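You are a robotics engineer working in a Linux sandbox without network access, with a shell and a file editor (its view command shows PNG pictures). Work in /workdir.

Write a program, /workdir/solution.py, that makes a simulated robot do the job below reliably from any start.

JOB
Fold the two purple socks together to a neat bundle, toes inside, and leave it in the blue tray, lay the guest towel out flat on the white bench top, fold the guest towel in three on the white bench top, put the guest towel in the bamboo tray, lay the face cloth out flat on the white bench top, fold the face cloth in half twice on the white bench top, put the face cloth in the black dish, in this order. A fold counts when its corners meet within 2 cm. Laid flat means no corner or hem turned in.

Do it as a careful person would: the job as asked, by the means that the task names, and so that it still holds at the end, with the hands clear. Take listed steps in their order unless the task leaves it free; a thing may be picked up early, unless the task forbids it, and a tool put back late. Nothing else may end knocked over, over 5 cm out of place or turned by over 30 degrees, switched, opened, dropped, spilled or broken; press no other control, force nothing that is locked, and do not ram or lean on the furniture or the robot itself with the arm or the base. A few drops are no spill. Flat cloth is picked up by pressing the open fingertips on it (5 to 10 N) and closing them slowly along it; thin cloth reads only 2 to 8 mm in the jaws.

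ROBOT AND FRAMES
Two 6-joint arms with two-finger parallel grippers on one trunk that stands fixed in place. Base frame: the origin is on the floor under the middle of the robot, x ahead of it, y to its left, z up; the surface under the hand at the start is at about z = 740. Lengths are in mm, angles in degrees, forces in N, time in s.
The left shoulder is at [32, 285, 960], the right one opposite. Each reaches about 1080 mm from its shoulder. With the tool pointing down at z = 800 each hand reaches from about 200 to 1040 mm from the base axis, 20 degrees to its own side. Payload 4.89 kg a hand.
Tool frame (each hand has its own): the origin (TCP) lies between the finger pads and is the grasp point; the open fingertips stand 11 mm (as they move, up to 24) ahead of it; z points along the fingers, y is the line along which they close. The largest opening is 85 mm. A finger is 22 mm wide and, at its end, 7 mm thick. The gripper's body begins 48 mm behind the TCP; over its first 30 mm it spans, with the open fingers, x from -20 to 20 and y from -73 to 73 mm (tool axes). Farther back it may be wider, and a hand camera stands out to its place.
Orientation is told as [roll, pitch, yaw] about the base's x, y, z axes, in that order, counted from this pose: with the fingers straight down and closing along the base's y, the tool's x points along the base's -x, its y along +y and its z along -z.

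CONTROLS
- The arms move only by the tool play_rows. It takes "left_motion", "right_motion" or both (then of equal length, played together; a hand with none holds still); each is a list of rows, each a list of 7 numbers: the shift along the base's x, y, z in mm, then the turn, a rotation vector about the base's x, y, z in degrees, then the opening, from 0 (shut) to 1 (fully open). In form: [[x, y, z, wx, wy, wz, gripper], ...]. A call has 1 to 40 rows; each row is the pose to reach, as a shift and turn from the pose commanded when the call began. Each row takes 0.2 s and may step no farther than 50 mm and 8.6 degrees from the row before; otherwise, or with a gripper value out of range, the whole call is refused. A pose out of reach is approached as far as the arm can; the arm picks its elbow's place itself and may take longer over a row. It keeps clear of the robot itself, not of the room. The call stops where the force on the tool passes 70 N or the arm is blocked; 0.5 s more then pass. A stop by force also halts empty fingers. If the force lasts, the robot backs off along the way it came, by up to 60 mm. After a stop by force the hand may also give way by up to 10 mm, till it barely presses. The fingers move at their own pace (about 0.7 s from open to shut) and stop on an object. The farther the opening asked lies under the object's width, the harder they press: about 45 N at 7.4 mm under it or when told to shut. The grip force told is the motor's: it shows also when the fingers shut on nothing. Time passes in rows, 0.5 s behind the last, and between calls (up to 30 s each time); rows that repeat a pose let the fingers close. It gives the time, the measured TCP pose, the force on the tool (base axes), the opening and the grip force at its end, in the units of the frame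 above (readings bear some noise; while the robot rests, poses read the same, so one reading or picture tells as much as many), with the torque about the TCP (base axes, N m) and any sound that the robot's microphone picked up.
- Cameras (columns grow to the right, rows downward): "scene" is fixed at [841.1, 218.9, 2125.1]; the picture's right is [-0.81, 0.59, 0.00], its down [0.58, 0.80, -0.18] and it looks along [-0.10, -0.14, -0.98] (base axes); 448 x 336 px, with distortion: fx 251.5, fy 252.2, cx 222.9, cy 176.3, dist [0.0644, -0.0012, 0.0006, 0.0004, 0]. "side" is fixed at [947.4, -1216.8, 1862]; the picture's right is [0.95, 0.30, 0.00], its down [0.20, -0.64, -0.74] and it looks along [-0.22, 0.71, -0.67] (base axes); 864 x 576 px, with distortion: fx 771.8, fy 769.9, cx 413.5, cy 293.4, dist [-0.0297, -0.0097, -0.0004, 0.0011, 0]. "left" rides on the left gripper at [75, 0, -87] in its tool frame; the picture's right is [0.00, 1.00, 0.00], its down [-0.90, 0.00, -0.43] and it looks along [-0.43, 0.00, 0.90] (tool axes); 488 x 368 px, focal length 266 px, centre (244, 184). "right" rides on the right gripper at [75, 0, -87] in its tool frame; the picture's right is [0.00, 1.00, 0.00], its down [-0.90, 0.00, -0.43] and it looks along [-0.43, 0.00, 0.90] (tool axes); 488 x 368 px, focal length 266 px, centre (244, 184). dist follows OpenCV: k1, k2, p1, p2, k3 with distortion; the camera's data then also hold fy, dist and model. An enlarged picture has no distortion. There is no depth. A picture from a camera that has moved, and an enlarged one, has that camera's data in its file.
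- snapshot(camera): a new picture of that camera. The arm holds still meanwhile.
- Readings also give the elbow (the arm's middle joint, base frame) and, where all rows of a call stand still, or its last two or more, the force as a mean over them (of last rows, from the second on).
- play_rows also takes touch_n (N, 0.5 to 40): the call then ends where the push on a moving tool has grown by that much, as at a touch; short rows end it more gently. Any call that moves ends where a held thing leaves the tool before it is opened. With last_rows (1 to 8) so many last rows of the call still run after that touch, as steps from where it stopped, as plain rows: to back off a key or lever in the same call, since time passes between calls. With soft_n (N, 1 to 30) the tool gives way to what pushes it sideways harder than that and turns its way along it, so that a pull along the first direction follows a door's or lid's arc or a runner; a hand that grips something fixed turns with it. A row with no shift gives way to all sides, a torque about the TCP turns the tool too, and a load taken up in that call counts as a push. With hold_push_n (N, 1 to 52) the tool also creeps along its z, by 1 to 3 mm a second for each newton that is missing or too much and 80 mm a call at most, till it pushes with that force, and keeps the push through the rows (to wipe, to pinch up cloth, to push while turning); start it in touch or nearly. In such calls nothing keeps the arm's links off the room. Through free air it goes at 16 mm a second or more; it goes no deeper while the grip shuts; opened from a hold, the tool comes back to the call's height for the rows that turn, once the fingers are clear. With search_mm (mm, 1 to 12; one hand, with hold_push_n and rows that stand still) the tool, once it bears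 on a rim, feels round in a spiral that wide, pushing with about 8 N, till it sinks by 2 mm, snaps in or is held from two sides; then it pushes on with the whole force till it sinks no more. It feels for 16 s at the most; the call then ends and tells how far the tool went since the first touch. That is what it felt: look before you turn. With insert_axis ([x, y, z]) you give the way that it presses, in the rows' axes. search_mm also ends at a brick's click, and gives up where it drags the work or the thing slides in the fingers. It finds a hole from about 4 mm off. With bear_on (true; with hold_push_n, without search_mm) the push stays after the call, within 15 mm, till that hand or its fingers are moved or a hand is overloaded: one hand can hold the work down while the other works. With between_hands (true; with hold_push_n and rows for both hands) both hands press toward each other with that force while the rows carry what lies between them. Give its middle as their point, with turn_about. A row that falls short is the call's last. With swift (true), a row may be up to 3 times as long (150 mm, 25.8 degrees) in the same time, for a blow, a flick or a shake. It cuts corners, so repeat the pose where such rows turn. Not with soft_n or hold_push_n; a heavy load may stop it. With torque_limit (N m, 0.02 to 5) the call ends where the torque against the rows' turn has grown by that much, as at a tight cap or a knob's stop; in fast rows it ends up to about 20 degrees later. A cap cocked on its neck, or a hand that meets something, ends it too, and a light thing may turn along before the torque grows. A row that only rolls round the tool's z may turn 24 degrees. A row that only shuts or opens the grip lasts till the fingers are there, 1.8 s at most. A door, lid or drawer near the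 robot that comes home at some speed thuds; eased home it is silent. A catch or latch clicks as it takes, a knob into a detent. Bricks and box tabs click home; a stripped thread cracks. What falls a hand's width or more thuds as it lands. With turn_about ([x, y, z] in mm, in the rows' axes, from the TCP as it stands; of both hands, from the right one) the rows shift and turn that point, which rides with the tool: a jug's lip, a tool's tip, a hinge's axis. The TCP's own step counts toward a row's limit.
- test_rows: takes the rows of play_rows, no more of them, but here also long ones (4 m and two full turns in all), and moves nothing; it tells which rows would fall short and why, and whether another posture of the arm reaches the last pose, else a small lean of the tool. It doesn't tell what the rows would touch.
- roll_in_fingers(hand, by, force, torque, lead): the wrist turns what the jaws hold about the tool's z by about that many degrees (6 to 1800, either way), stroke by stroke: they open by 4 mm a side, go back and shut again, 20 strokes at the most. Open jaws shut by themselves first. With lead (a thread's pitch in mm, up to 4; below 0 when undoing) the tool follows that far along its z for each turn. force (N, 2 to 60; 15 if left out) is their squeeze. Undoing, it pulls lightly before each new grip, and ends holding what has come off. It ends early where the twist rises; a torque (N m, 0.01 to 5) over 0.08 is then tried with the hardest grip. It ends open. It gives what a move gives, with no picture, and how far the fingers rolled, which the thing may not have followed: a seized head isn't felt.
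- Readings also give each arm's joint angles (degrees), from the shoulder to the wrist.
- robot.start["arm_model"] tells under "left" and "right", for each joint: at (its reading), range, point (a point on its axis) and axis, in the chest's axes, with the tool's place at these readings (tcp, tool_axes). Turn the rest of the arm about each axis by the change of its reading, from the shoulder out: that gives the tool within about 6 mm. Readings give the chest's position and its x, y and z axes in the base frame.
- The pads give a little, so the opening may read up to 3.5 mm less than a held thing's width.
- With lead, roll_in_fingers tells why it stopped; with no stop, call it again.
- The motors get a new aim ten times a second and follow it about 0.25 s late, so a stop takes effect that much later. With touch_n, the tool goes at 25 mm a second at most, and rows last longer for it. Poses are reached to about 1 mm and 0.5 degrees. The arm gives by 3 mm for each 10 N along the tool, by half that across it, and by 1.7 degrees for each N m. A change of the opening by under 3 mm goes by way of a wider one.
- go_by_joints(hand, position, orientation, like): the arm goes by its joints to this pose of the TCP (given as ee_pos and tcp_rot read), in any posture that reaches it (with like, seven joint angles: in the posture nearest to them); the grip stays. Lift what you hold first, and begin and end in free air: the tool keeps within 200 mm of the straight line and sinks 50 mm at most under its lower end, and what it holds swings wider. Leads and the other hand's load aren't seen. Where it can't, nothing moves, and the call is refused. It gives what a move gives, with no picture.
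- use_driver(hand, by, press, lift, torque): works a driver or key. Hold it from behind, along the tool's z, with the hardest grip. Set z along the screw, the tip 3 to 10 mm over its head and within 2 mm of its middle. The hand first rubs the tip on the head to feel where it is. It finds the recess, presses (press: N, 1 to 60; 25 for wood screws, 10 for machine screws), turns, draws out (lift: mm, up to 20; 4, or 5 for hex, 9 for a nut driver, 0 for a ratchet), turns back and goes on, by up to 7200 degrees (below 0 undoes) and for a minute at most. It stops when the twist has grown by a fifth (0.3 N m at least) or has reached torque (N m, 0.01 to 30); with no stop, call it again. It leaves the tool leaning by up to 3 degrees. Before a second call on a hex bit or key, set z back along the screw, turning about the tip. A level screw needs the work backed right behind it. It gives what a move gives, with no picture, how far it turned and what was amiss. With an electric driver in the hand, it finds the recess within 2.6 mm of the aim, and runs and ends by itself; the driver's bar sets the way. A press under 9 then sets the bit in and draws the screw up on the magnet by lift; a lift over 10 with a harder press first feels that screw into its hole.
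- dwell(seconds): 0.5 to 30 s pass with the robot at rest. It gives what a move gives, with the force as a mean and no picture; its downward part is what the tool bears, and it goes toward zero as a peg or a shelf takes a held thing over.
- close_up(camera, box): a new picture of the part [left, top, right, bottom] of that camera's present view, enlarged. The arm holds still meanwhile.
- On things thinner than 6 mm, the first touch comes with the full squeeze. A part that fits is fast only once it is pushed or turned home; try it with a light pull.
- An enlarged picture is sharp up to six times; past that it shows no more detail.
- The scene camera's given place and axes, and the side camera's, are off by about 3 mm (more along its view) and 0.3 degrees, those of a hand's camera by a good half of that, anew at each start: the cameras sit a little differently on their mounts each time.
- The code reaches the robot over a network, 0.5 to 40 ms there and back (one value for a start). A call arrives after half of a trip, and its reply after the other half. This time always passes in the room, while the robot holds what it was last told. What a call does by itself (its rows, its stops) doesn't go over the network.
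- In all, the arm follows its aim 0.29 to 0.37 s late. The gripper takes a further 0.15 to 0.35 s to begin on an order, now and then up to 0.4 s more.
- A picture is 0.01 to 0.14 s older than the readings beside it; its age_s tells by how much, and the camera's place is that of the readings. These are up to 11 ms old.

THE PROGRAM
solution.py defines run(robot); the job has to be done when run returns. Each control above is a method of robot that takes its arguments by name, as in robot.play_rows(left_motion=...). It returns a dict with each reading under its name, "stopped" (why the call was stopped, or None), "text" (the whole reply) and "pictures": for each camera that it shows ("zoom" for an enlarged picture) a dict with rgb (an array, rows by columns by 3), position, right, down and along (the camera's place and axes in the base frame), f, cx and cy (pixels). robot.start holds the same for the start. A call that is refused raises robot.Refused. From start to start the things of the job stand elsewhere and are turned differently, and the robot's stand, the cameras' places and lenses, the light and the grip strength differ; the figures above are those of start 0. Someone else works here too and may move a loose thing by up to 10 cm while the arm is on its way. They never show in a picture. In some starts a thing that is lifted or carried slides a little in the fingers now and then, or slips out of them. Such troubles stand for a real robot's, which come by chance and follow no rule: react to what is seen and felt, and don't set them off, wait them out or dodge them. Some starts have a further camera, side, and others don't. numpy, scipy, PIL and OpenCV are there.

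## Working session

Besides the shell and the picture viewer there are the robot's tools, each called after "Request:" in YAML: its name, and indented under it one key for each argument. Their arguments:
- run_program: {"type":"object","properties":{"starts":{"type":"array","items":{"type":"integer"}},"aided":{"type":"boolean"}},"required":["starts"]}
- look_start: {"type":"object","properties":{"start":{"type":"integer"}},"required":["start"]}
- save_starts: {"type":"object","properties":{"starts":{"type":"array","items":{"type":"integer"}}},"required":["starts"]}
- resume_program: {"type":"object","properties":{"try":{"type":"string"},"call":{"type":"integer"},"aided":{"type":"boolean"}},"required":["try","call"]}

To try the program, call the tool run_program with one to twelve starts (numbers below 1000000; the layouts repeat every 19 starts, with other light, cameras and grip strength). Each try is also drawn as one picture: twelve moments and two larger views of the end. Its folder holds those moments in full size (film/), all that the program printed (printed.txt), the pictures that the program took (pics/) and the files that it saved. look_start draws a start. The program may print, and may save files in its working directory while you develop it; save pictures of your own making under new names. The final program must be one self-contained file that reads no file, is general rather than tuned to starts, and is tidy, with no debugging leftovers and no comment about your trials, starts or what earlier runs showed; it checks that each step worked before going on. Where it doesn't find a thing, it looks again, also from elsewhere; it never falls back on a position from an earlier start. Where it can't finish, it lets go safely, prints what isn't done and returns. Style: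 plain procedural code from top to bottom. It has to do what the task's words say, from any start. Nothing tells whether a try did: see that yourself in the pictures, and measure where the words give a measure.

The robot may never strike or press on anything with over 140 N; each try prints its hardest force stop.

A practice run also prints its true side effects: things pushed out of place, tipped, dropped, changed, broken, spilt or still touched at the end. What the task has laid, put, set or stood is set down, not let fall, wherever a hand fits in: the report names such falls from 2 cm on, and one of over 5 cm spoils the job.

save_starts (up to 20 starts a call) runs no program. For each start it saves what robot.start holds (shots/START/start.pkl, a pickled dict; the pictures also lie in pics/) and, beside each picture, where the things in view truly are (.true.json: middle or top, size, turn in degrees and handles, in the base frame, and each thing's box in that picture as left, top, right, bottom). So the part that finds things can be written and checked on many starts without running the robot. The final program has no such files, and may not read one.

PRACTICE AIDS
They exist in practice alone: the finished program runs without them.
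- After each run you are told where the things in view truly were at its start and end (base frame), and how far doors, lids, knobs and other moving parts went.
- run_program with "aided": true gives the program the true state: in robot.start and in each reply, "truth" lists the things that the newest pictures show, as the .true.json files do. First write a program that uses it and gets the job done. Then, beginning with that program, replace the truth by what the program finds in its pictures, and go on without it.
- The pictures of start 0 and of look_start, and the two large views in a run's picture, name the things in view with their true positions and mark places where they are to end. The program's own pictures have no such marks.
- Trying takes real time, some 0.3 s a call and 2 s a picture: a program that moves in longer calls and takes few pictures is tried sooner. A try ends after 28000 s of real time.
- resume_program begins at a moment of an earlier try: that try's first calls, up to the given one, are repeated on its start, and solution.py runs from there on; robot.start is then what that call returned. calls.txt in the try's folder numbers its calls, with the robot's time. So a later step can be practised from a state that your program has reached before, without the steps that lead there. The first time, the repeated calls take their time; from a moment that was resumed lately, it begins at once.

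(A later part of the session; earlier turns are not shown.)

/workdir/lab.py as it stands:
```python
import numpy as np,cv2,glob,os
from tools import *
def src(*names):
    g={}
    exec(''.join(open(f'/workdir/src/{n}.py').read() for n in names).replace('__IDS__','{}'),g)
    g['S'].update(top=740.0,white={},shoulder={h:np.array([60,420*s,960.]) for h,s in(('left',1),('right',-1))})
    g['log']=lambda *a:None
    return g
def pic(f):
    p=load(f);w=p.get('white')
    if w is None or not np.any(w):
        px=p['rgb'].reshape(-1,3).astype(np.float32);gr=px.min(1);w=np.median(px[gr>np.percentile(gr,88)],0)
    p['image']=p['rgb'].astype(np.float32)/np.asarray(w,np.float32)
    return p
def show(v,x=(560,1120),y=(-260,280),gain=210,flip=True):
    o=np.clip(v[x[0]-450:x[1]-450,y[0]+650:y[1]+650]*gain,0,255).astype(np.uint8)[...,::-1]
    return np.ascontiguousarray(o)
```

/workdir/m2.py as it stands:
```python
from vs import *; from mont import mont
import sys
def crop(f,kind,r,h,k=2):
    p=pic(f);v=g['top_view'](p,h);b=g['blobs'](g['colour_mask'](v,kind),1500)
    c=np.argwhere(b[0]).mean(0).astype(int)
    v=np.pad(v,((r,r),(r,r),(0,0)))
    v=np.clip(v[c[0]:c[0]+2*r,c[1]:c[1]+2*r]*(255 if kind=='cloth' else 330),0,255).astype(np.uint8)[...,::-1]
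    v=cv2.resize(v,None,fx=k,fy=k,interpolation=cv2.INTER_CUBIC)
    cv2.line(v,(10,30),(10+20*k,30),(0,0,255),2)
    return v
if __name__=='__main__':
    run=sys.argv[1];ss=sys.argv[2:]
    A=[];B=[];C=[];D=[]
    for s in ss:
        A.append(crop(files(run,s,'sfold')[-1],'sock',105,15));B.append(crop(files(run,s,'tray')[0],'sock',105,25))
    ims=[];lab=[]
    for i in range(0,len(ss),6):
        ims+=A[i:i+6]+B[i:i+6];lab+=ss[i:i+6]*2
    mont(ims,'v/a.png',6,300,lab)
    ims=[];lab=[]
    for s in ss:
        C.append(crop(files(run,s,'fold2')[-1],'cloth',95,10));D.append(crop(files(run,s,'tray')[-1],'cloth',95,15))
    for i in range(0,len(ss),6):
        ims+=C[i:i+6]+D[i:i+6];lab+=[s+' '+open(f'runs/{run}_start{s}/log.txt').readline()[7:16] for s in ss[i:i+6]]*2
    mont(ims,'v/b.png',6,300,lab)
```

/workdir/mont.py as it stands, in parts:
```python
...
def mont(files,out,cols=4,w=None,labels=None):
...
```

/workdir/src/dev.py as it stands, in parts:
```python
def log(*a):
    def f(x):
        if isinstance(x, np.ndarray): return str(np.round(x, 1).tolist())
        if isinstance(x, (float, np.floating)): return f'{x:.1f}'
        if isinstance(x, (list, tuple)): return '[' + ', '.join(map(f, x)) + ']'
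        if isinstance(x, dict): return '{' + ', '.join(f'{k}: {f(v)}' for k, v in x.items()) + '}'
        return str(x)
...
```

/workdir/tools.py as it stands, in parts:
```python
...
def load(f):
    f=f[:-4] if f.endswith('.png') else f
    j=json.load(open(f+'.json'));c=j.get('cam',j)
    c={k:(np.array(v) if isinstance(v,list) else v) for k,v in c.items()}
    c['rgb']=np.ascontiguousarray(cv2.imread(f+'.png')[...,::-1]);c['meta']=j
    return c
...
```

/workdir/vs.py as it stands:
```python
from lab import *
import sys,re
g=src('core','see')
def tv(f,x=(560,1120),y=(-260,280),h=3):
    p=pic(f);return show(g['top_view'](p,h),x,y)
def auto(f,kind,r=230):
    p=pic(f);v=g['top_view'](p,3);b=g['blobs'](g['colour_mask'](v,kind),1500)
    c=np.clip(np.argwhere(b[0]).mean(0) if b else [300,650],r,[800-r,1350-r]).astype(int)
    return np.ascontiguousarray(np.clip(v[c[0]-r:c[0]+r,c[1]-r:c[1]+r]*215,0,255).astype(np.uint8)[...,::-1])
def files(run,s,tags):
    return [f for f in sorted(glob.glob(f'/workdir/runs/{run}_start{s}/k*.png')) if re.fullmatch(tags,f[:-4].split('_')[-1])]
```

```bash
cd /workdir && cat > sm.sh <<'E'
#!/bin/bash
for d in runs/$1_start*; do echo "== ${d##*start}"; grep -E "STEP|RETRY|FLAT|DROP|BOX|share [0-9]" $d/log.txt | sed -E 's/s\/[0-9]+:/:/; s/STEP the (\w+).*/STEP \1/; s/RETRY //; s/.*BOX (\w+) .*\]\]\] \[(\[.*\])\] [0-9.]+ (T|F)[a-z]+ edges ([0-9]+)/\1\2\3e\4/; s/.* share ([0-9]+)\.[0-9]( [0-9]+)?.*/sh\1\2/; s/\.[0-9]//g; s/, /,/g; s/the cloth slipped or.*/SLIP/; s/the next corner does not show/NEXT/; s/the fingers did not get the cloth/EMPTY/; s/the corners do not meet/MEET/; s/a hem is turned.*/HEM/' | cut -c1-50 | tr '\n' '|' | cut -c1-1800; echo; done
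E
./sm.sh 016
```

```text
== 300
sh100|113: STEP socks|241: NEXT|478: FLAT|fold1[279,273],[285,275]Te0|fold2[146,143],[279,289]Te0|tray[146,143],[278,283]Te0|sh100 100|566: STEP guest|716: NEXT|912: FLAT|fold1[137,131],[272,276]Te0|fold2[137,137],[140,136]Te2|tray[141,140],[141,137]Te0|sh100 100|985: STEP face|

== 301
sh100|99: STEP socks|286: FLAT|fold1[272,284],[285,276]Te0|fold2[136,146],[286,291]Te0|tray[135,143],[280,282]Te0|sh100 100|373: STEP guest|500: FLAT|fold1[133,132],[271,274]Te0|fold2[134,136],[143,140]Te0|tray[138,140],[147,141]Te0|sh100 100|575: STEP face|

== 302
sh100|112: STEP socks|255: FLAT|fold1[285,277],[286,277]Te0|fold2[141,143],[283,286]Te0|tray[139,140],[280,282]Te0|sh100 100|338: STEP guest|481: EMPTY|611: FLAT|fold1[136,140],[279,276]Te0|fold2[140,139],[139,137]Te0|tray[143,138],[141,139]Te0|sh100 100|682: STEP face|

== 303
sh100|98: STEP socks|170: SLIP|290: FLAT|fold1[280,272],[287,277]Te0|fold2[137,140],[284,288]Te0|tray[136,115],[286,283]Fe0|367: MEET|433: no corner shows|454: the hand came down on something else|751: FLAT|fold1[277,279],[287,278]Te0|fold2[135,139],[283,291]Te0|tray[139,137],[282,280]Te0|sh100 100|839: STEP guest|974: EMPTY|1017: FLAT|fold1[134,133],[276,275]Te0|fold2[136,137],[144,134]Te62|1054: HEM|1087: EMPTY|1153: the cloth slipped|1316: FLAT|fold1[135,136],[266,271]Te0|fold2[137,137],[139,137]Te0|tray[143,140],[139,138]Te0|sh100 100|1388: STEP face|

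== 304
sh100|95: STEP socks|245: NEXT|486: EMPTY|658: NEXT|853: FLAT|fold1[278,271],[286,275]Te0|fold2[140,136],[277,289]Te0|tray[141,138],[279,280]Te0|sh100 100|938: STEP guest|1088: FLAT|fold1[134,136],[274,272]Te0|fold2[136,137],[142,137]Te0|tray[140,134],[138,133]Te0|sh100 100|1159: STEP face|

== 305
sh100|100: STEP socks|311: FLAT|fold1[273,278],[283,273]Te0|fold2[130,141],[277,287]Te416|351: HEM|679: FLAT|fold1[275,281],[282,273]Te0|714: SLIP|874: SLIP|1137: FLAT|fold1[281,277],[282,273]Te0|fold2[141,142],[278,283]Te0|tray[140,137],[284,280]Te0|sh100 100|1226: STEP guest|1355: FLAT|fold1[138,139],[275,271]Te0|fold2[141,138],[141,133]Te29|tray[144,140],[145,137]Te20|sh100 100|1429: STEP face|

== 306
sh100|96: STEP socks|257: FLAT|fold1[270,271],[284,274]Te0|fold2[135,134],[281,288]Te0|tray[132,134],[283,284]Te0|sh100 100|340: STEP guest|446: FLAT|fold1[133,134],[269,270]Te0|fold2[136,137],[133,133]Te0|tray[144,138],[139,133]Te0|sh100 100|520: STEP face|

== 307
sh100|112: STEP socks|306: no corner came to hand|578: FLAT|fold1[276,278],[288,277]Te0|fold2[136,145],[285,290]Te0|tray[138,143],[282,282]Te0|sh100 100|665: STEP guest|780: SLIP|838: FLAT|fold1[135,135],[276,276]Te0|fold2[136,134],[142,138]Te0|tray[140,134],[147,141]Te1|sh100 100|909: STEP face|

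== 308
sh100|115: STEP socks|188: SLIP|338: SLIP|555: FLAT|fold1[279,283],[288,278]Te0|fold2[136,141],[283,288]Te0|tray[136,137],[284,282]Te0|sh100 100|642: STEP guest|804: FLAT|fold1[136,136],[277,276]Te0|fold2[138,140],[143,139]Te0|tray[142,139],[144,137]Te0|sh100 100|875: STEP face|

== 309
sh100|112: STEP socks|277: SLIP|395: FLAT|fold1[270,274],[285,279]Te0|fold2[137,135],[281,292]Te0|tray[134,121],[276,275]Fe0|474: MEET|624: SLIP|829: no corner came to hand|969: NEXT|1038: EMPTY|1213: FLAT|fold1[284,273],[285,277]Te0|fold2[144,131],[281,290]Te0|tray[139,120],[278,283]Fe0|1293: MEET|1409: EMPTY|1496: EMPTY|1505: STEP guest|

== 310
sh100|112: STEP socks|224: FLAT|fold1[278,278],[284,277]Te0|fold2[132,139],[281,289]Te471|263: HEM|295: the hand came down on something else|317: the hand came down on something else|332: the hand came down on something else|517: FLAT|fold1[276,279],[285,277]Te0|fold2[144,144],[277,289]Te0|tray[140,143],[280,282]Te0|sh100 100|606: STEP guest|650: EMPTY|788: NEXT|952: FLAT|fold1[135,139],[273,274]Te0|fold2[139,137],[142,136]Te0|tray[146,140],[143,138]Te0|sh100 100|1024: STEP face|

== 311
sh100|95: STEP socks|260: FLAT|fold1[285,277],[287,278]Te0|fold2[141,141],[281,289]Te0|tray[142,140],[282,281]Te0|sh100 100|351: STEP guest|478: FLAT|fold1[135,136],[278,275]Te0|fold2[139,138],[142,139]Te0|tray[141,139],[145,140]Te0|sh100 100|553: STEP face|
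```

```bash
cd /workdir && grep -E "bamboo tray \{" runs/016_start304/log.txt | cut -c1-90; grep -B8 -A4 "in tray \[9" runs/016_start304/log.txt | grep -vE "tray \{|dish \{" | cut -c1-200; for s in 300 301 302 303 304 305 306 307 308 309 310 311; do echo -n "$s "; grep -B2 "in tray \[9" runs/016_start$s/log.txt | grep -E "PINCH|in tray" | sed -E 's/.*: //' | tr '\n' '|'; echo; done; python - <<'E'
from vs import *; from mont import mont
import json
ims=[];lab=[]
for s,t in (('303',367),('309',474),('309',1293),('304',938),('305',351),('310',263)):
    for tag in ('fold1','fold2','tray'):
        fs=[f for f in files('016',s,tag) if json.load(open(f[:-4]+'.json'))['t']<=t+1]
        m=cv2.imread(fs[-1]).astype(float);m=np.clip((m/np.percentile(m,95))**0.8*255,0,255).astype(np.uint8)
        ims.append(np.ascontiguousarray(m));lab.append(f'{s} {t} {tag}')
mont(ims[:12]+[ims[i] for i in (12,13,15,16)],'v/a.png',4,488,lab[:12]+[lab[i] for i in (12,13,15,16)])
E
```

```text
2s/4: bamboo tray {middle: [939.0, 444.0], turn: 1.5, mirror: 1, share: 1.0}
69s/478: bamboo tray {middle: [939.0, 444.0], turn: 1.5, mirror: 1, share: 1.0}
91s/843: bamboo tray {middle: [939.0, 444.0], turn: 1.5, mirror: 1, share: 1.0}
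98s/856: bamboo tray {middle: [939.0, 444.0], turn: 1.5, mirror: 1, share: 1.0}
258s/1885: bamboo tray {middle: [939.0, 445.0], turn: 1.5, mirror: 1, share: 1.0}
497s/3344: bamboo tray {middle: [939.0, 445.0], turn: 1.5, mirror: 1, share: 1.0}
670s/4143: bamboo tray {middle: [939.0, 444.0], turn: 1.5, mirror: 1, share: 1.0}
901s/5636: bamboo tray {middle: [939.0, 444.0], turn: 0.8, mirror: 1, share: 1.0}
925s/5745: bamboo tray {middle: [938.0, 470.0], turn: 0.0, mirror: 1, share: 0.9}
941s/5764: bamboo tray {middle: [938.0, 470.0], turn: 0.0, mirror: 1, share: 0.9}
1132s/6349: bamboo tray {middle: [939.0, 470.0], turn: 0.0, mirror: 1, share: 0.9}
1149s/6400: bamboo tray {middle: [939.0, 470.0], turn: 0.0, mirror: 1, share: 0.9}
901s/5636: front 578.0 gap [-218.0, 226.0]
905s/5650: touch left [752.3, 125.6, 743.6] 3.4 felt 4.7 lean [-0.0, -6.8]
907s/5658: touch right [741.7, -119.9, 743.8] 2.0 felt 4.4 lean [0.1, 6.8]
910s/5678: PINCH left f 8.7 w 12.2 24.1
910s/5678: PINCH right f 8.3 w 7.9 22.8
920s/5733: in tray [936.0, 548.3, 762.9] [0.4, -0.8, 0.5]
925s/5745: front 578.0 gap [-218.0, 225.0]
300 PINCH left f 9.4 w 8.0 29.9|PINCH right f 8.5 w 9.0 38.1|in tray [940.4, 500.5, 763.9] [-0.3, -0.2, 0.1]|
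301 PINCH left f 8.8 w 8.0 24.2|PINCH right f 8.0 w 7.9 30.4|in tray [937.1, 504.6, 767.0] [0.2, -1.0, 1.1]|
302 PINCH left f 10.9 w 10.3 40.5|PINCH right f 6.3 w 8.4 29.9|in tray [934.8, 529.8, 762.7] [-0.2, 0.3, -0.4]|
303 PINCH left f 6.5 w 9.9 35.4|PINCH right f 8.0 w 11.0 33.1|in tray [932.7, 507.3, 766.6] [0.3, -1.1, 0.5]|PINCH left f 7.8 w 9.7 35.6|PINCH right f 7.9 w 10.9 31.4|in tray [932.6, 506.0, 763.2] [0.2, -1.0, 0.7]|
304 PINCH left f 8.7 w 12.2 24.1|PINCH right f 8.3 w 7.9 22.8|in tray [936.0, 548.3, 762.9] [0.4, -0.8, 0.5]|
305 PINCH left f 9.1 w 11.4 24.5|PINCH right f 6.3 w 10.1 22.2|in tray [936.9, 503.7, 764.0] [-1.5, -0.6, 0.1]|
306 PINCH left f 7.0 w 11.4 25.6|PINCH right f 7.6 w 10.8 25.8|in tray [924.5, 519.0, 766.4] [0.0, 0.0, 1.8]|
307 PINCH left f 7.8 w 10.5 40.2|PINCH right f 8.0 w 7.6 17.5|in tray [926.0, 532.6, 764.2] [-0.7, 0.2, -0.1]|
308 PINCH left f 8.7 w 7.5 28.1|PINCH right f 8.3 w 10.6 33.9|in tray [930.5, 503.4, 764.7] [1.0, -0.6, 1.0]|
309 PINCH left f 7.3 w 10.3 31.5|PINCH right f 8.5 w 7.3 28.5|in tray [934.4, 517.8, 764.8] [-0.2, -0.7, 0.3]|PINCH left f 7.8 w 9.1 31.3|PINCH right f 9.4 w 8.3 25.5|in tray [934.8, 513.2, 766.5] [0.4, -0.8, 0.1]|
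310 PINCH left f 9.7 w 13.0 20.7|PINCH right f 7.3 w 12.2 20.2|in tray [919.4, 519.6, 766.1] [-0.4, 1.3, -0.8]|
311 PINCH left f 8.6 w 12.4 24.3|PINCH right f 8.0 w 11.8 21.6|in tray [957.7, 534.9, 764.7] [0.6, -0.6, -0.7]|
```

View /workdir/v/a.png

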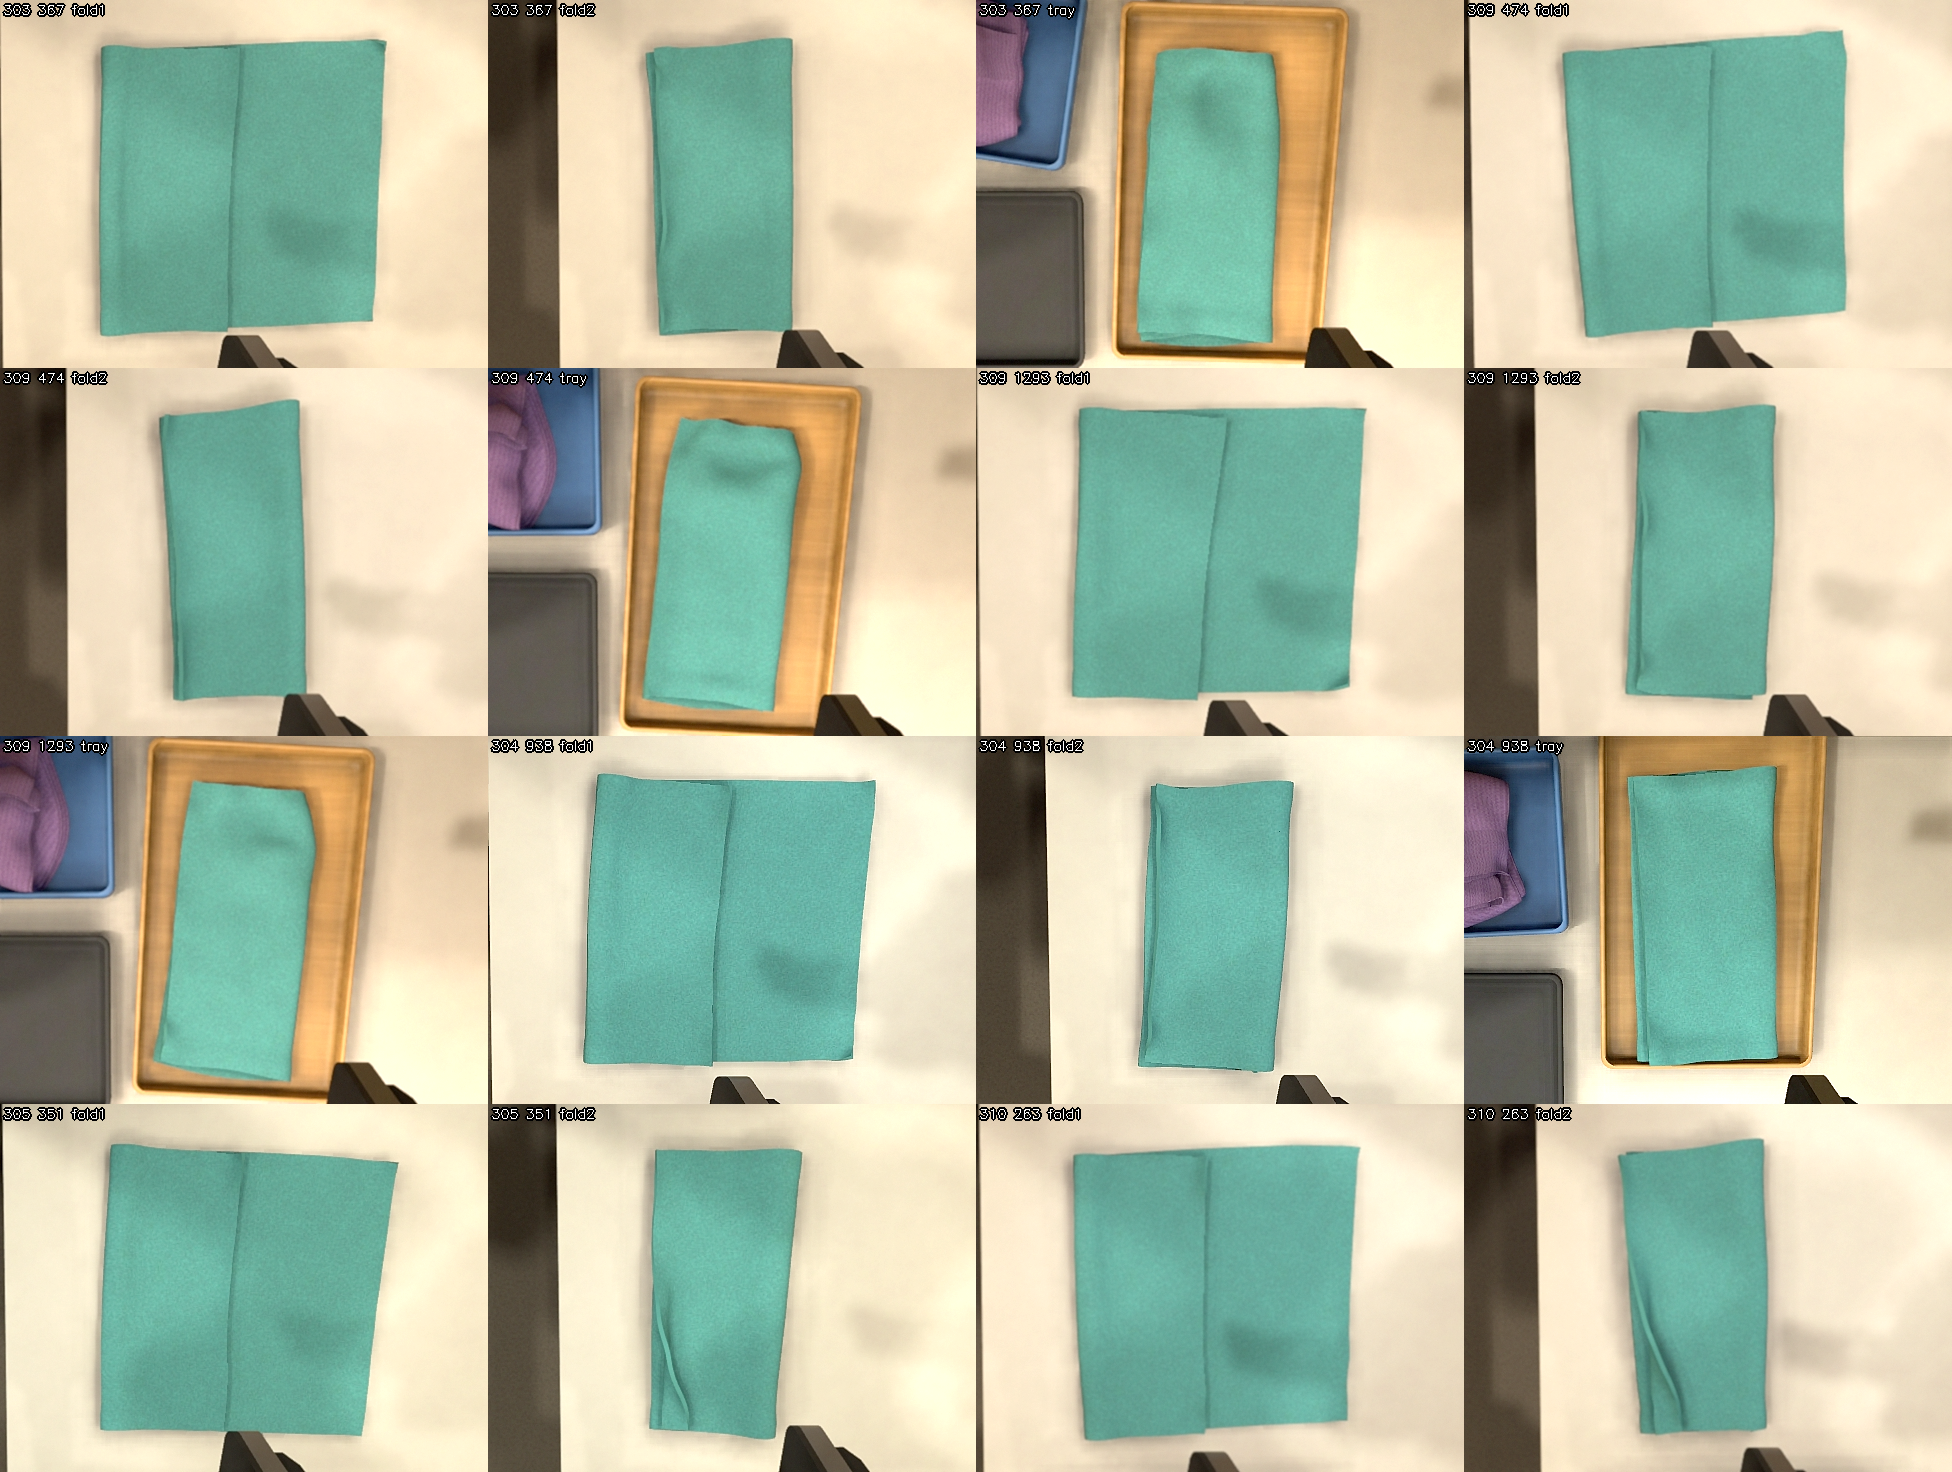

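```bash
cd /workdir && ls runs/016_start304 | grep -v '^k' ; ls runs/016_start304/film; awk '{print}' runs/016_start304/calls.txt | grep -nE " (90[5-9]|91[0-9]|92[0-5])\.?[0-9]* ?s" | cut -c1-220 | head -20; head -3 runs/016_start304/calls.txt; for r in 015 016; do for d in runs/${r}_start*; do echo -n "${d##*/} "; grep -E "bamboo tray \{" $d/log.txt | sed -E 's/.*middle: \[([0-9]+)\.0, ([0-9]+)\.0\].*/\1,\2/' | uniq | tr '\n' ' '; echo; done; done; ls runs/016_start304/pics | tail -5
```

```text
calls.txt
film
film.png
log.txt
pics
printed.txt
solution.py
00_0s.png
01_36s.png
02_85s.png
03_124s.png
04_187s.png
05_267s.png
06_418s.png
07_582s.png
08_720s.png
09_843s.png
10_1044s.png
11_1161s.png
373:373 905.4 s play_rows
374:374 906.9 s play_rows
375:375 909.6 s play_rows
376:376 912.9 s play_rows
377:377 914.9 s play_rows
378:378 919.8 s play_rows
379:379 921.8 s play_rows
380:380 925.4 s play_rows
381:381 925.4 s snapshot
1 1.5 s play_rows
2 1.5 s snapshot
3 2.2 s snapshot
015_start212 936,432 937,425 936,431 936,430 936,425 936,431 936,427 936,430 936,432 936,426 936,431 
015_start213 938,399 937,403 937,402 937,403 938,398 
015_start214 930,406 929,406 930,409 929,407 928,406 929,406 
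015_start215 933,420 934,424 932,422 932,420 933,423 933,419 934,418 932,422 
015_start216 946,427 947,433 946,432 945,432 945,433 947,431 945,431 946,434 945,434 
015_start217 944,409 944,410 944,409 944,410 944,409 944,410 944,409 944,410 
015_start218 939,427 939,422 939,424 939,423 939,422 939,427 939,426 939,424 939,425 939,422 
015_start219 929,422 
015_start220 931,402 932,399 931,404 932,399 931,406 931,398 932,398 
015_start221 936,402 937,397 936,401 936,399 936,397 936,400 937,399 936,396 937,396 
015_start222 926,441 926,439 926,438 926,440 926,442 926,437 
015_start223 936,434 937,435 936,434 937,434 936,433 937,433 937,434 
016_start300 933,397 934,397 935,404 934,397 935,404 934,401 933,397 
016_start301 941,399 942,398 941,402 942,397 941,401 942,396 942,395 942,397 
016_start302 939,425 939,423 939,425 939,424 939,425 939,424 939,420 939,424 940,420 
016_start303 930,405 929,402 930,402 929,402 929,403 929,402 930,403 930,409 930,408 929,402 929,401 
016_start304 939,444 939,445 939,444 938,470 939,470 
016_start305 942,401 942,399 942,400 941,400 941,403 942,399 941,403 
016_start306 926,421 927,418 928,417 927,415 928,416 928,415 
016_start307 933,430 934,424 933,429 933,430 933,429 933,428 933,430 933,429 933,430 
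016_start308 936,397 936,399 936,402 936,398 936,399 935,402 936,397 936,398 
016_start309 928,410 929,411 928,409 929,412 929,411 929,414 929,413 929,412 929,413 929,410 929,409 929,410 928,410 929,411 
016_start310 926,417 926,415 926,416 926,420 927,418 926,414 926,418 926,417 926,418 927,417 927,419 926,419 926,414 927,417 
016_start311 946,433 947,434 946,432 946,431 946,432 946,431 946,432 946,431 947,434 
538_left.png
540_zoom.json
540_zoom.png
543_zoom.json
543_zoom.png
```

```bash
cd /workdir && for s in 300 301 302 303 304 305 306 307 308 309 310 311; do echo "== $s"; grep -E "length|quad|HEM \{|NEXT \{|corner \{|RETRY|FLAT|STEP|stretch" runs/016_start$s/log.txt | grep -v "apex\|second" | sed -E 's/s\/[0-9]+:/:/; s/[0-9]+: HEM .*/H/; s/[0-9]+: NEXT \{.*/N/; s/[0-9]+: corner \{.*/C/; s/[0-9]+: length ([0-9]+).*/\1/; s/[0-9]+: stretch (T|F)[a-z]+ ([0-9]+).*/L\1\2/; s/[0-9]+: quad .*\]\]\] \[(.*)\] ([0-9]+).*/q(\1 \2)/; s/\.[0-9]//g; s/RETRY (.{14}).*/R \1/; s/STEP.*/STEP/; s/, /,/g' | tr '\n' ' ' | cut -c1-1100; echo; done
```

```text
== 300
113: STEP 322 444 448 487 241: R the next corne C 395 406 449 425 456 485 LT199 H LT238 q(278,415,275,419 99) 478: FLAT 566: STEP 226 410 LT227 H LT214 H 716: R the next corne C 358 LT212 C 335 305 376 N LT206 H LT237 q(267,267,265,266 98) 912: FLAT 985: STEP 

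== 301
99: STEP 307 436 454 484 LT216 H LT240 q(280,416,275,418 99) 286: FLAT 373: STEP 249 337 347 N LT225 H LT233 q(269,268,263,265 98) 500: FLAT 575: STEP 

== 302
112: STEP 311 521 LT222 H LT240 q(280,419,278,418 100) 255: FLAT 338: STEP 227 278 380 LT229 H 481: R the fingers di C 300 289 281 345 N LT230 q(272,267,262,267 99) 611: FLAT 682: STEP 

== 303
98: STEP 321 407 170: R the cloth slip C 501 LT231 H LT242 q(279,414,276,418 98) 290: FLAT 367: R the corners do 253 433: R no corner show C 454: R the hand came  C 452 440 323 354 414 458 LT191 C 507 LT264 H LT242 q(279,415,277,420 99) 751: FLAT 839: STEP 272 330 336 386 N LT215 H 974: R the fingers di H LT238 q(269,267,265,265 98) 1017: FLAT 1054: R a hem is turne C 179 1087: R the fingers di C 202 385 N LT225 1153: R the cloth slip C 285 346 LT247 q(211,269,265,143 64) H LT201 H LT235 q(268,266,259,265 98) 1316: FLAT 1388: STEP 

== 304
95: STEP 311 396 465 422 471 245: R the next corne H LF279 q(323,273,299,207 53) C 446 468 465 453 451 374 393 429 486: R the fingers di C 454 437 425 443 450 458 658: R the next corne 464 347 453 492 LT206 H LT241 q(279,421,274,419 99) 853: FLAT 938: STEP 220 283 309 381 N LT215 H LT236 q(268,267,263,268 99) 1088: FLAT 1159: STEP 

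== 305
100: STEP 429 465 435 463 502 LT215 H LT247 q(277,415,272,414 97) 311: FLAT 351: R a hem is turne C 333 407 456 443 441 424 501 LT204 C 471 LT219 H LT247 q(277,411,274,417 97) 679: FLAT 714: R the cloth slip C 307 416 493 LT217 H LT245 874: R the cloth slip C 331 454 429 453 404 445 480 LT242 H LT255 q(276,416,274,417 98) 1137: FLAT 1226: STEP 268 339 398 N LT221 q(266,261,241,265 92) H LT230 q(266,261,261,266 96) 1355: FLAT 1429: STEP 

== 306
96: STEP 313 427 507 LT213 H LT240 q(277,415,273,416 98) 257: FLAT 340: STEP 249 372 N LT217 H LT234 q(265,264,262,264 96) 446: FLAT 520: STEP 

== 307
112: STEP 323 451 464 382 411 403 445 413 306: R no corner came C 433 458 410 395 398 333 388 462 LT163 H LT243 q(280,417,273,423 99) 578: FLAT 665: STEP 283 358 LT231 q(270,269,249,194 88) H 780: R the cloth slip q(250,153,141,142 39) C 357 N LT238 q(269,267,266,270 99) 838: FLAT 909: STEP 

== 308
115: STEP 329 442 188: R the cloth slip C 459 447 440 464 434 477 338: R the cloth slip C 416 511 LT201 C 470 LT186 H LT247 q(281,418,275,421 100) 555: FLAT 642: STEP 273 345 363 N LT210 H LT232 H LT249 q(270,268,267,270 99) 804: FLAT 875: STEP 

== 309
112: STEP 321 406 356 414 508 LT226 277: R the cloth slip C 405 501 LT234 q(278,416,271,412 97) 395: FLAT 474: R the corners do 411 463 475 LT135 H 624: R the cloth slip C 447 430 429 435 449 415 444 372 829: R no corner came C 358 444 451 339 511 969: R the next corne C 436 444 1038: R the fingers di C 424 464 474 LT229 H LT241 q(277,419,276,416 99) 1213: FLAT 1293: R the corners do 189 318 268 466 1409: R the fingers di C 324 414 426 1496: R the fingers di 1505: STEP 

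== 310
112: STEP 323 504 LT217 q(278,416,271,418 98) 224: FLAT 263: R a hem is turne C 308 295: R the hand came  C 317: R the hand came  C 332: R the hand came  C 456 423 450 526 LT215 H LT240 q(278,420,277,417 99) 517: FLAT 606: STEP 226 650: R the fingers di C 275 328 360 LT223 H 788: R the next corne C 299 365 LT236 H LT218 H LT230 q(270,268,264,268 98) 952: FLAT 1024: STEP 

== 311
95: STEP 316 394 499 LT242 q(280,421,271,395 96) H LT256 q(280,418,279,423 100) 260: FLAT 351: STEP 309 352 N LT212 H LT212 H LT230 q(269,269,264,268 99) 478: FLAT 553: STEP 
```

```bash
cd /workdir && python - <<'E'
from vs import *; from mont import mont
import json
ims=[];lab=[]
for s,a,b in (('309',624,830),('307',112,307),('304',300,487)):
    L=[(float(l.split('s/')[0]),l.split()[-1]) for l in open(f'runs/016_start{s}/log.txt') if ': length' in l]
    fs=[(json.load(open(f[:-4]+'.json'))['t'],f) for f in files('016',s,'tip')]
    for t,f in [x for x in fs if a<x[0]<b][:8]:
        ims.append(tv(f,(570,990),(-230,230)));lab.append(f'{s} {t:.0f} '+min(L,key=lambda l:abs(l[0]-t))[1])
mont(ims,'v/a.png',8,245,lab)
E
```

```text
(no output)
```

View /workdir/v/a.png

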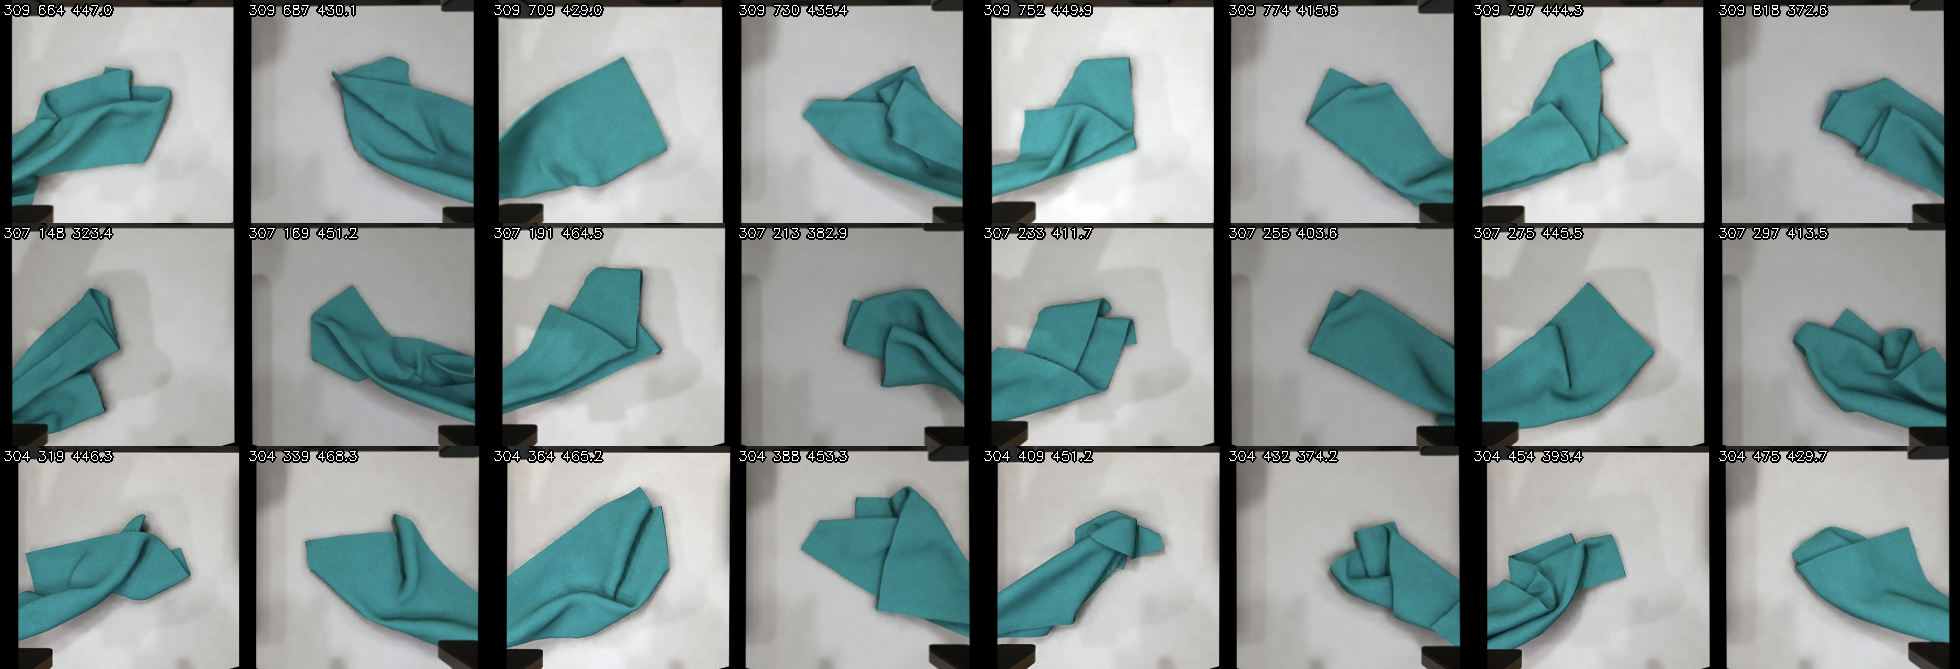

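```bash
cd /workdir && for r in 014 013 011; do f=$(ls -d runs/${r}_start* | head -1)/solution.py; echo "=== $r"; awk '/^def (line_up|stow|stow_towel|stow_cloth|bring)\(/{p=1} /^def /&&!/^def (line_up|stow|stow_towel|stow_cloth|bring)\(/{p=0} p' $f | grep -v '#D' | grep -v '^$' | cut -c1-170; done 2>&1 | head -90; grep -h "BOX tray" runs/014_start*/log.txt | sed -E 's/.*\]\]\] //' | grep -E "2[78][0-9]" | head -14
```

```text
=== 014
def stow(kind, box):
    """Take a folded stack by its left end and lay it in its tray."""
    name = TRAYS[kind]
    survey(['left'])
    left, right = box.mean(0)
    grip = edge_grip(left, unit(right - left), 0, *{'towel': (3, 46), 'cloth': (4, 40)}[kind])
    pinch({'left': grip})
    middle, along = S[name]['middle'], toward(S[name]['turn'] + 90)
    way, step = (trail_towel if kind == 'towel' else trail_cloth)(grip, middle, along)
    carry({'left': [tip_at('left', *point) for point in way]}, step)
    let_go({'left': along * 5}, 55, 25)
    mask = measure(kind, middle, size_of(box), 15, 'tray')
    check(share_in(mask, name) > 0.95, 'it is not in the ' + name)
# ---------------------------------------------------------------- the job
=== 013
def stow(kind, box):
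    """Take a folded stack by its left end and lay it in its tray."""
    name = TRAYS[kind]
    survey(['left'])
    left, right = box.mean(0)
    grip = edge_grip(left, unit(right - left), 0, *{'towel': (3, 46), 'cloth': (4, 40)}[kind])
    pinch({'left': grip})
    middle, along = S[name]['middle'], toward(S[name]['turn'] + 90)
    way, step = (trail_towel if kind == 'towel' else trail_cloth)(grip, middle, along)
    carry({'left': [tip_at('left', *point) for point in way]}, step)
    let_go({'left': along * 5}, 55, 25)
    mask = measure(kind, middle, size_of(box), 15, 'tray')
    check(share_in(mask, name) > 0.95, 'it is not in the ' + name)
# ---------------------------------------------------------------- the job
=== 011
def stow(kind, box):
    """Take a folded stack by its left end and lay it in its tray."""
    name = TRAYS[kind]
    survey(['left'])
    left, right = box.mean(0)
    grip = edge_grip(left, unit(right - left), 0, *{'towel': (3, 46), 'cloth': (4, 40)}[kind])
    pinch({'left': grip})
    middle, along = S[name]['middle'], toward(S[name]['turn'] + 90)
    way, step = (trail_towel if kind == 'towel' else trail_cloth)(grip, middle, along)
    carry({'left': [tip_at('left', *point) for point in way]}, step)
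    let_go({'left': along * 5}, 55, 25)
    mask = measure(kind, middle, size_of(box), 15, 'tray')
    check(share_in(mask, name) > 0.95, 'it is not in the ' + name)
# ---------------------------------------------------------------- the job
[148.8, 286.4] [3.1, -2.4] 97.1
[148.0, 287.3] [-2.5, 1.7] 94.7
[137.7, 285.8] [-3.7, -0.2] 95.8
[149.0, 286.0] [3.2, -0.7] 95.6
[142.1, 286.4] [-3.9, 1.6] 95.6
[149.4, 289.7] [-1.2, 2.7] 94.6
[149.1, 282.8] [-0.8, -1.1] 94.0
[145.2, 286.3] [0.3, -1.9] 93.3
[144.3, 283.3] [-5.1, -2.4] 96.5
[152.0, 289.1] [2.9, 3.0] 94.7
```

```bash
cd /workdir && awk '/^def (trail_towel)\(/{p=1} /^def /&&!/^def (trail_towel)\(/{p=0} p' runs/014_start200/solution.py | grep -v '^$' | cut -c1-190; python - <<'E'
from vs import *; from mont import mont
import json
ims=[];lab=[]
for run in ('014','016'):
  for d in sorted(glob.glob(f'runs/{run}_start*')):
    s=d.split('start')[1]
    for f in files(run,s,'tray'):
        v=g['top_view'](pic(f),17);b=g['blobs'](g['colour_mask'](v,'towel'),30000)
        if not b:continue
        c=np.argwhere(b[0]).mean(0).astype(int);R,C=105,180;v=np.pad(v,((R,R),(C,C),(0,0)))[c[0]:c[0]+2*R,c[1]:c[1]+2*C]
        v=np.ascontiguousarray(np.clip(v/np.percentile(v[60:150,100:260,1],60)*170,0,255).astype(np.uint8)[...,::-1])
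        ims.append(v);lab.append(f'{run} {s}')
mont(ims,'v/a.png',5,360,lab)
E
```

```text
def trail_towel(grip, tray, along):
    """The way on which the towel is lifted by its end, hung over the tray's near end and laid along it."""
    length = SIZES['towel'][0] + 8 - grip['bite']
    tip, yaw, lean = tip_of('left')[:2], nearest_yaw(along, 0), (0, 24)
    goal = tray + along * (length - grip['bite']) / 2
    entry = goal - along * (length + 40)
    over = tip + grip['inward'] * 0.6 * length
    return [(tip + grip['inward'] * 0.35 * length, 0.75 * length, grip['yaw']), (over, length + 50, grip['yaw']),
            (entry + unit(over - entry) * 40, length + 50, yaw, lean), (entry, length + 45, yaw, lean), (entry, length + 22, yaw, lean),
            (goal - along * 0.25 * length, 0.25 * length + 14, yaw, lean), (goal, 24, yaw, lean)], [30, 30, 30, 10, 10, 24, 24]
```

View /workdir/v/a.png

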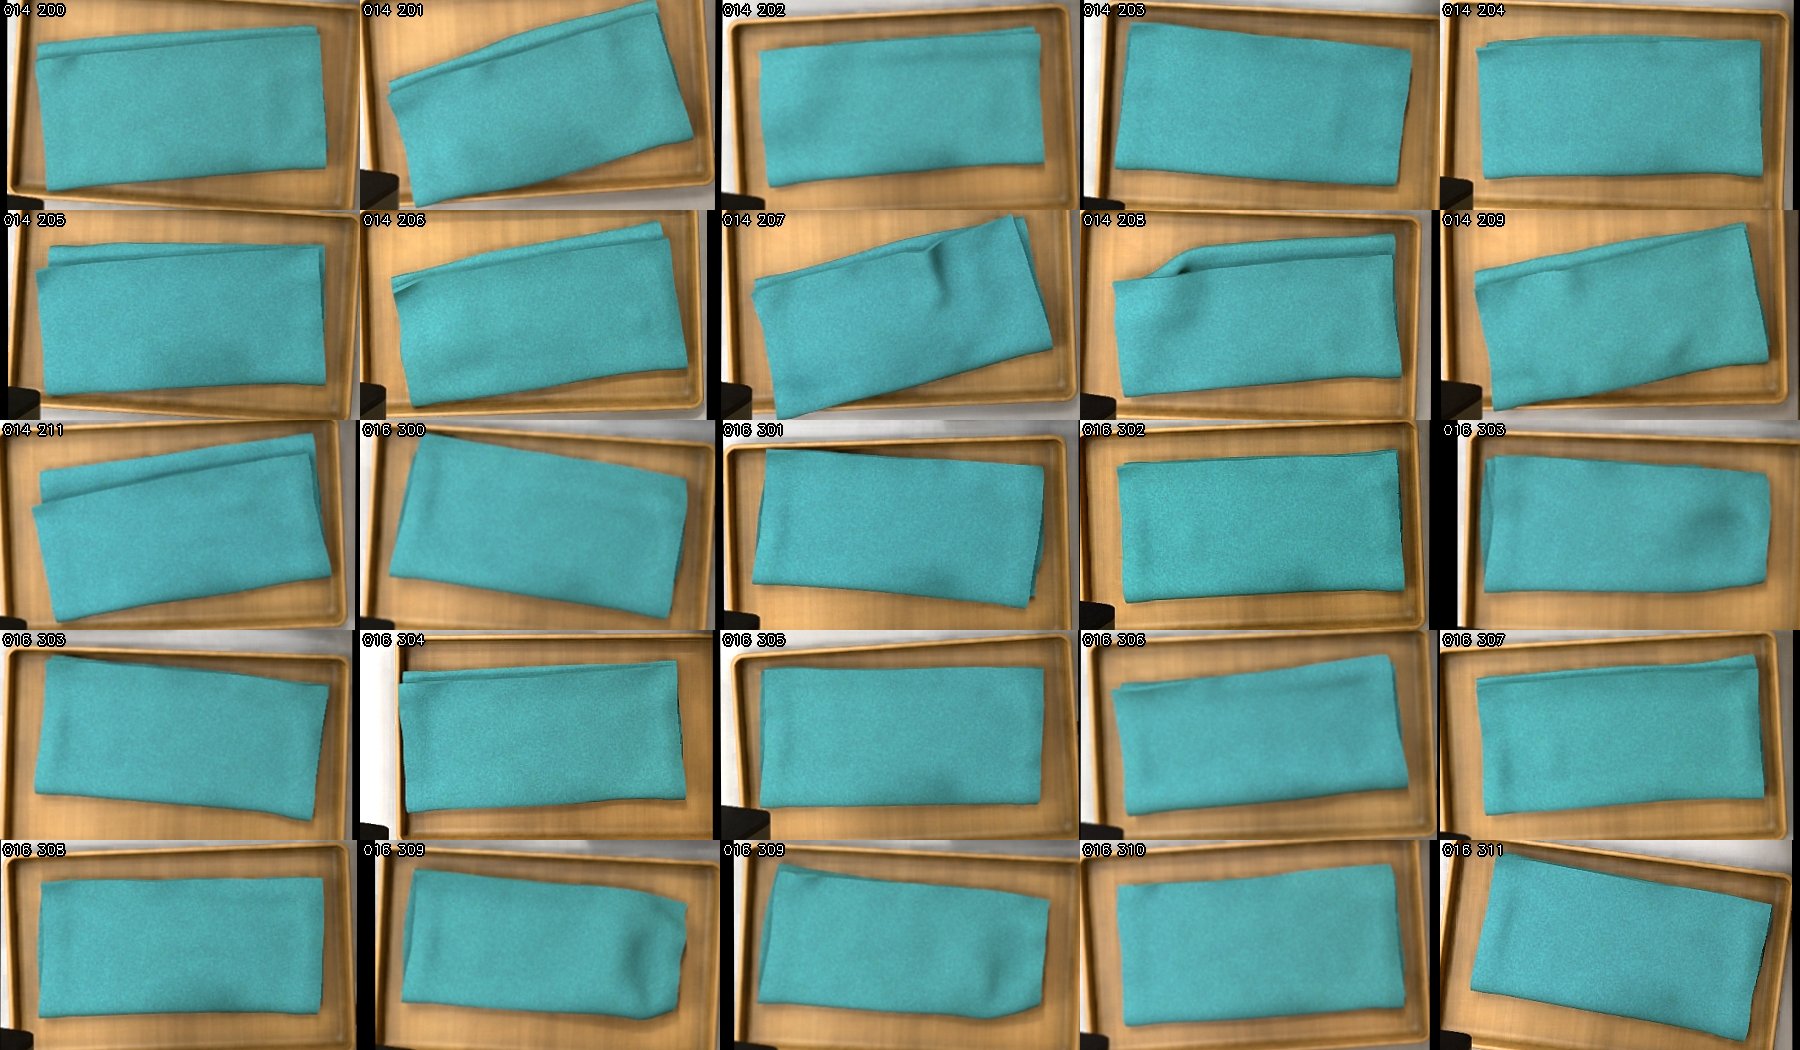

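```bash
cd /workdir && python - <<'E'
from vs import *; from mont import mont
from m2 import crop
ims=[];lab=[]
def br(f):
    m=cv2.imread(f).astype(float)[::-1,::-1];return np.ascontiguousarray(np.clip((m/np.percentile(m,95))**0.8*235,0,255).astype(np.uint8))
ss='300 301 302 303 304 305 306 307 308 310 311'.split()
for s in ss:
    ims.append(br(files('016',s,'dcorner')[-1])[30:250,134:354].copy());lab.append(s+' dcorner')
    for tag,h in (('fold2',10),('tray',15)):
        ims.append(crop(files('016',s,tag)[-1],'cloth',85,h,3));lab.append(s+' '+tag)
mont(ims,'v/b.png',6,300,lab)
E
```

```text
(no output)
```

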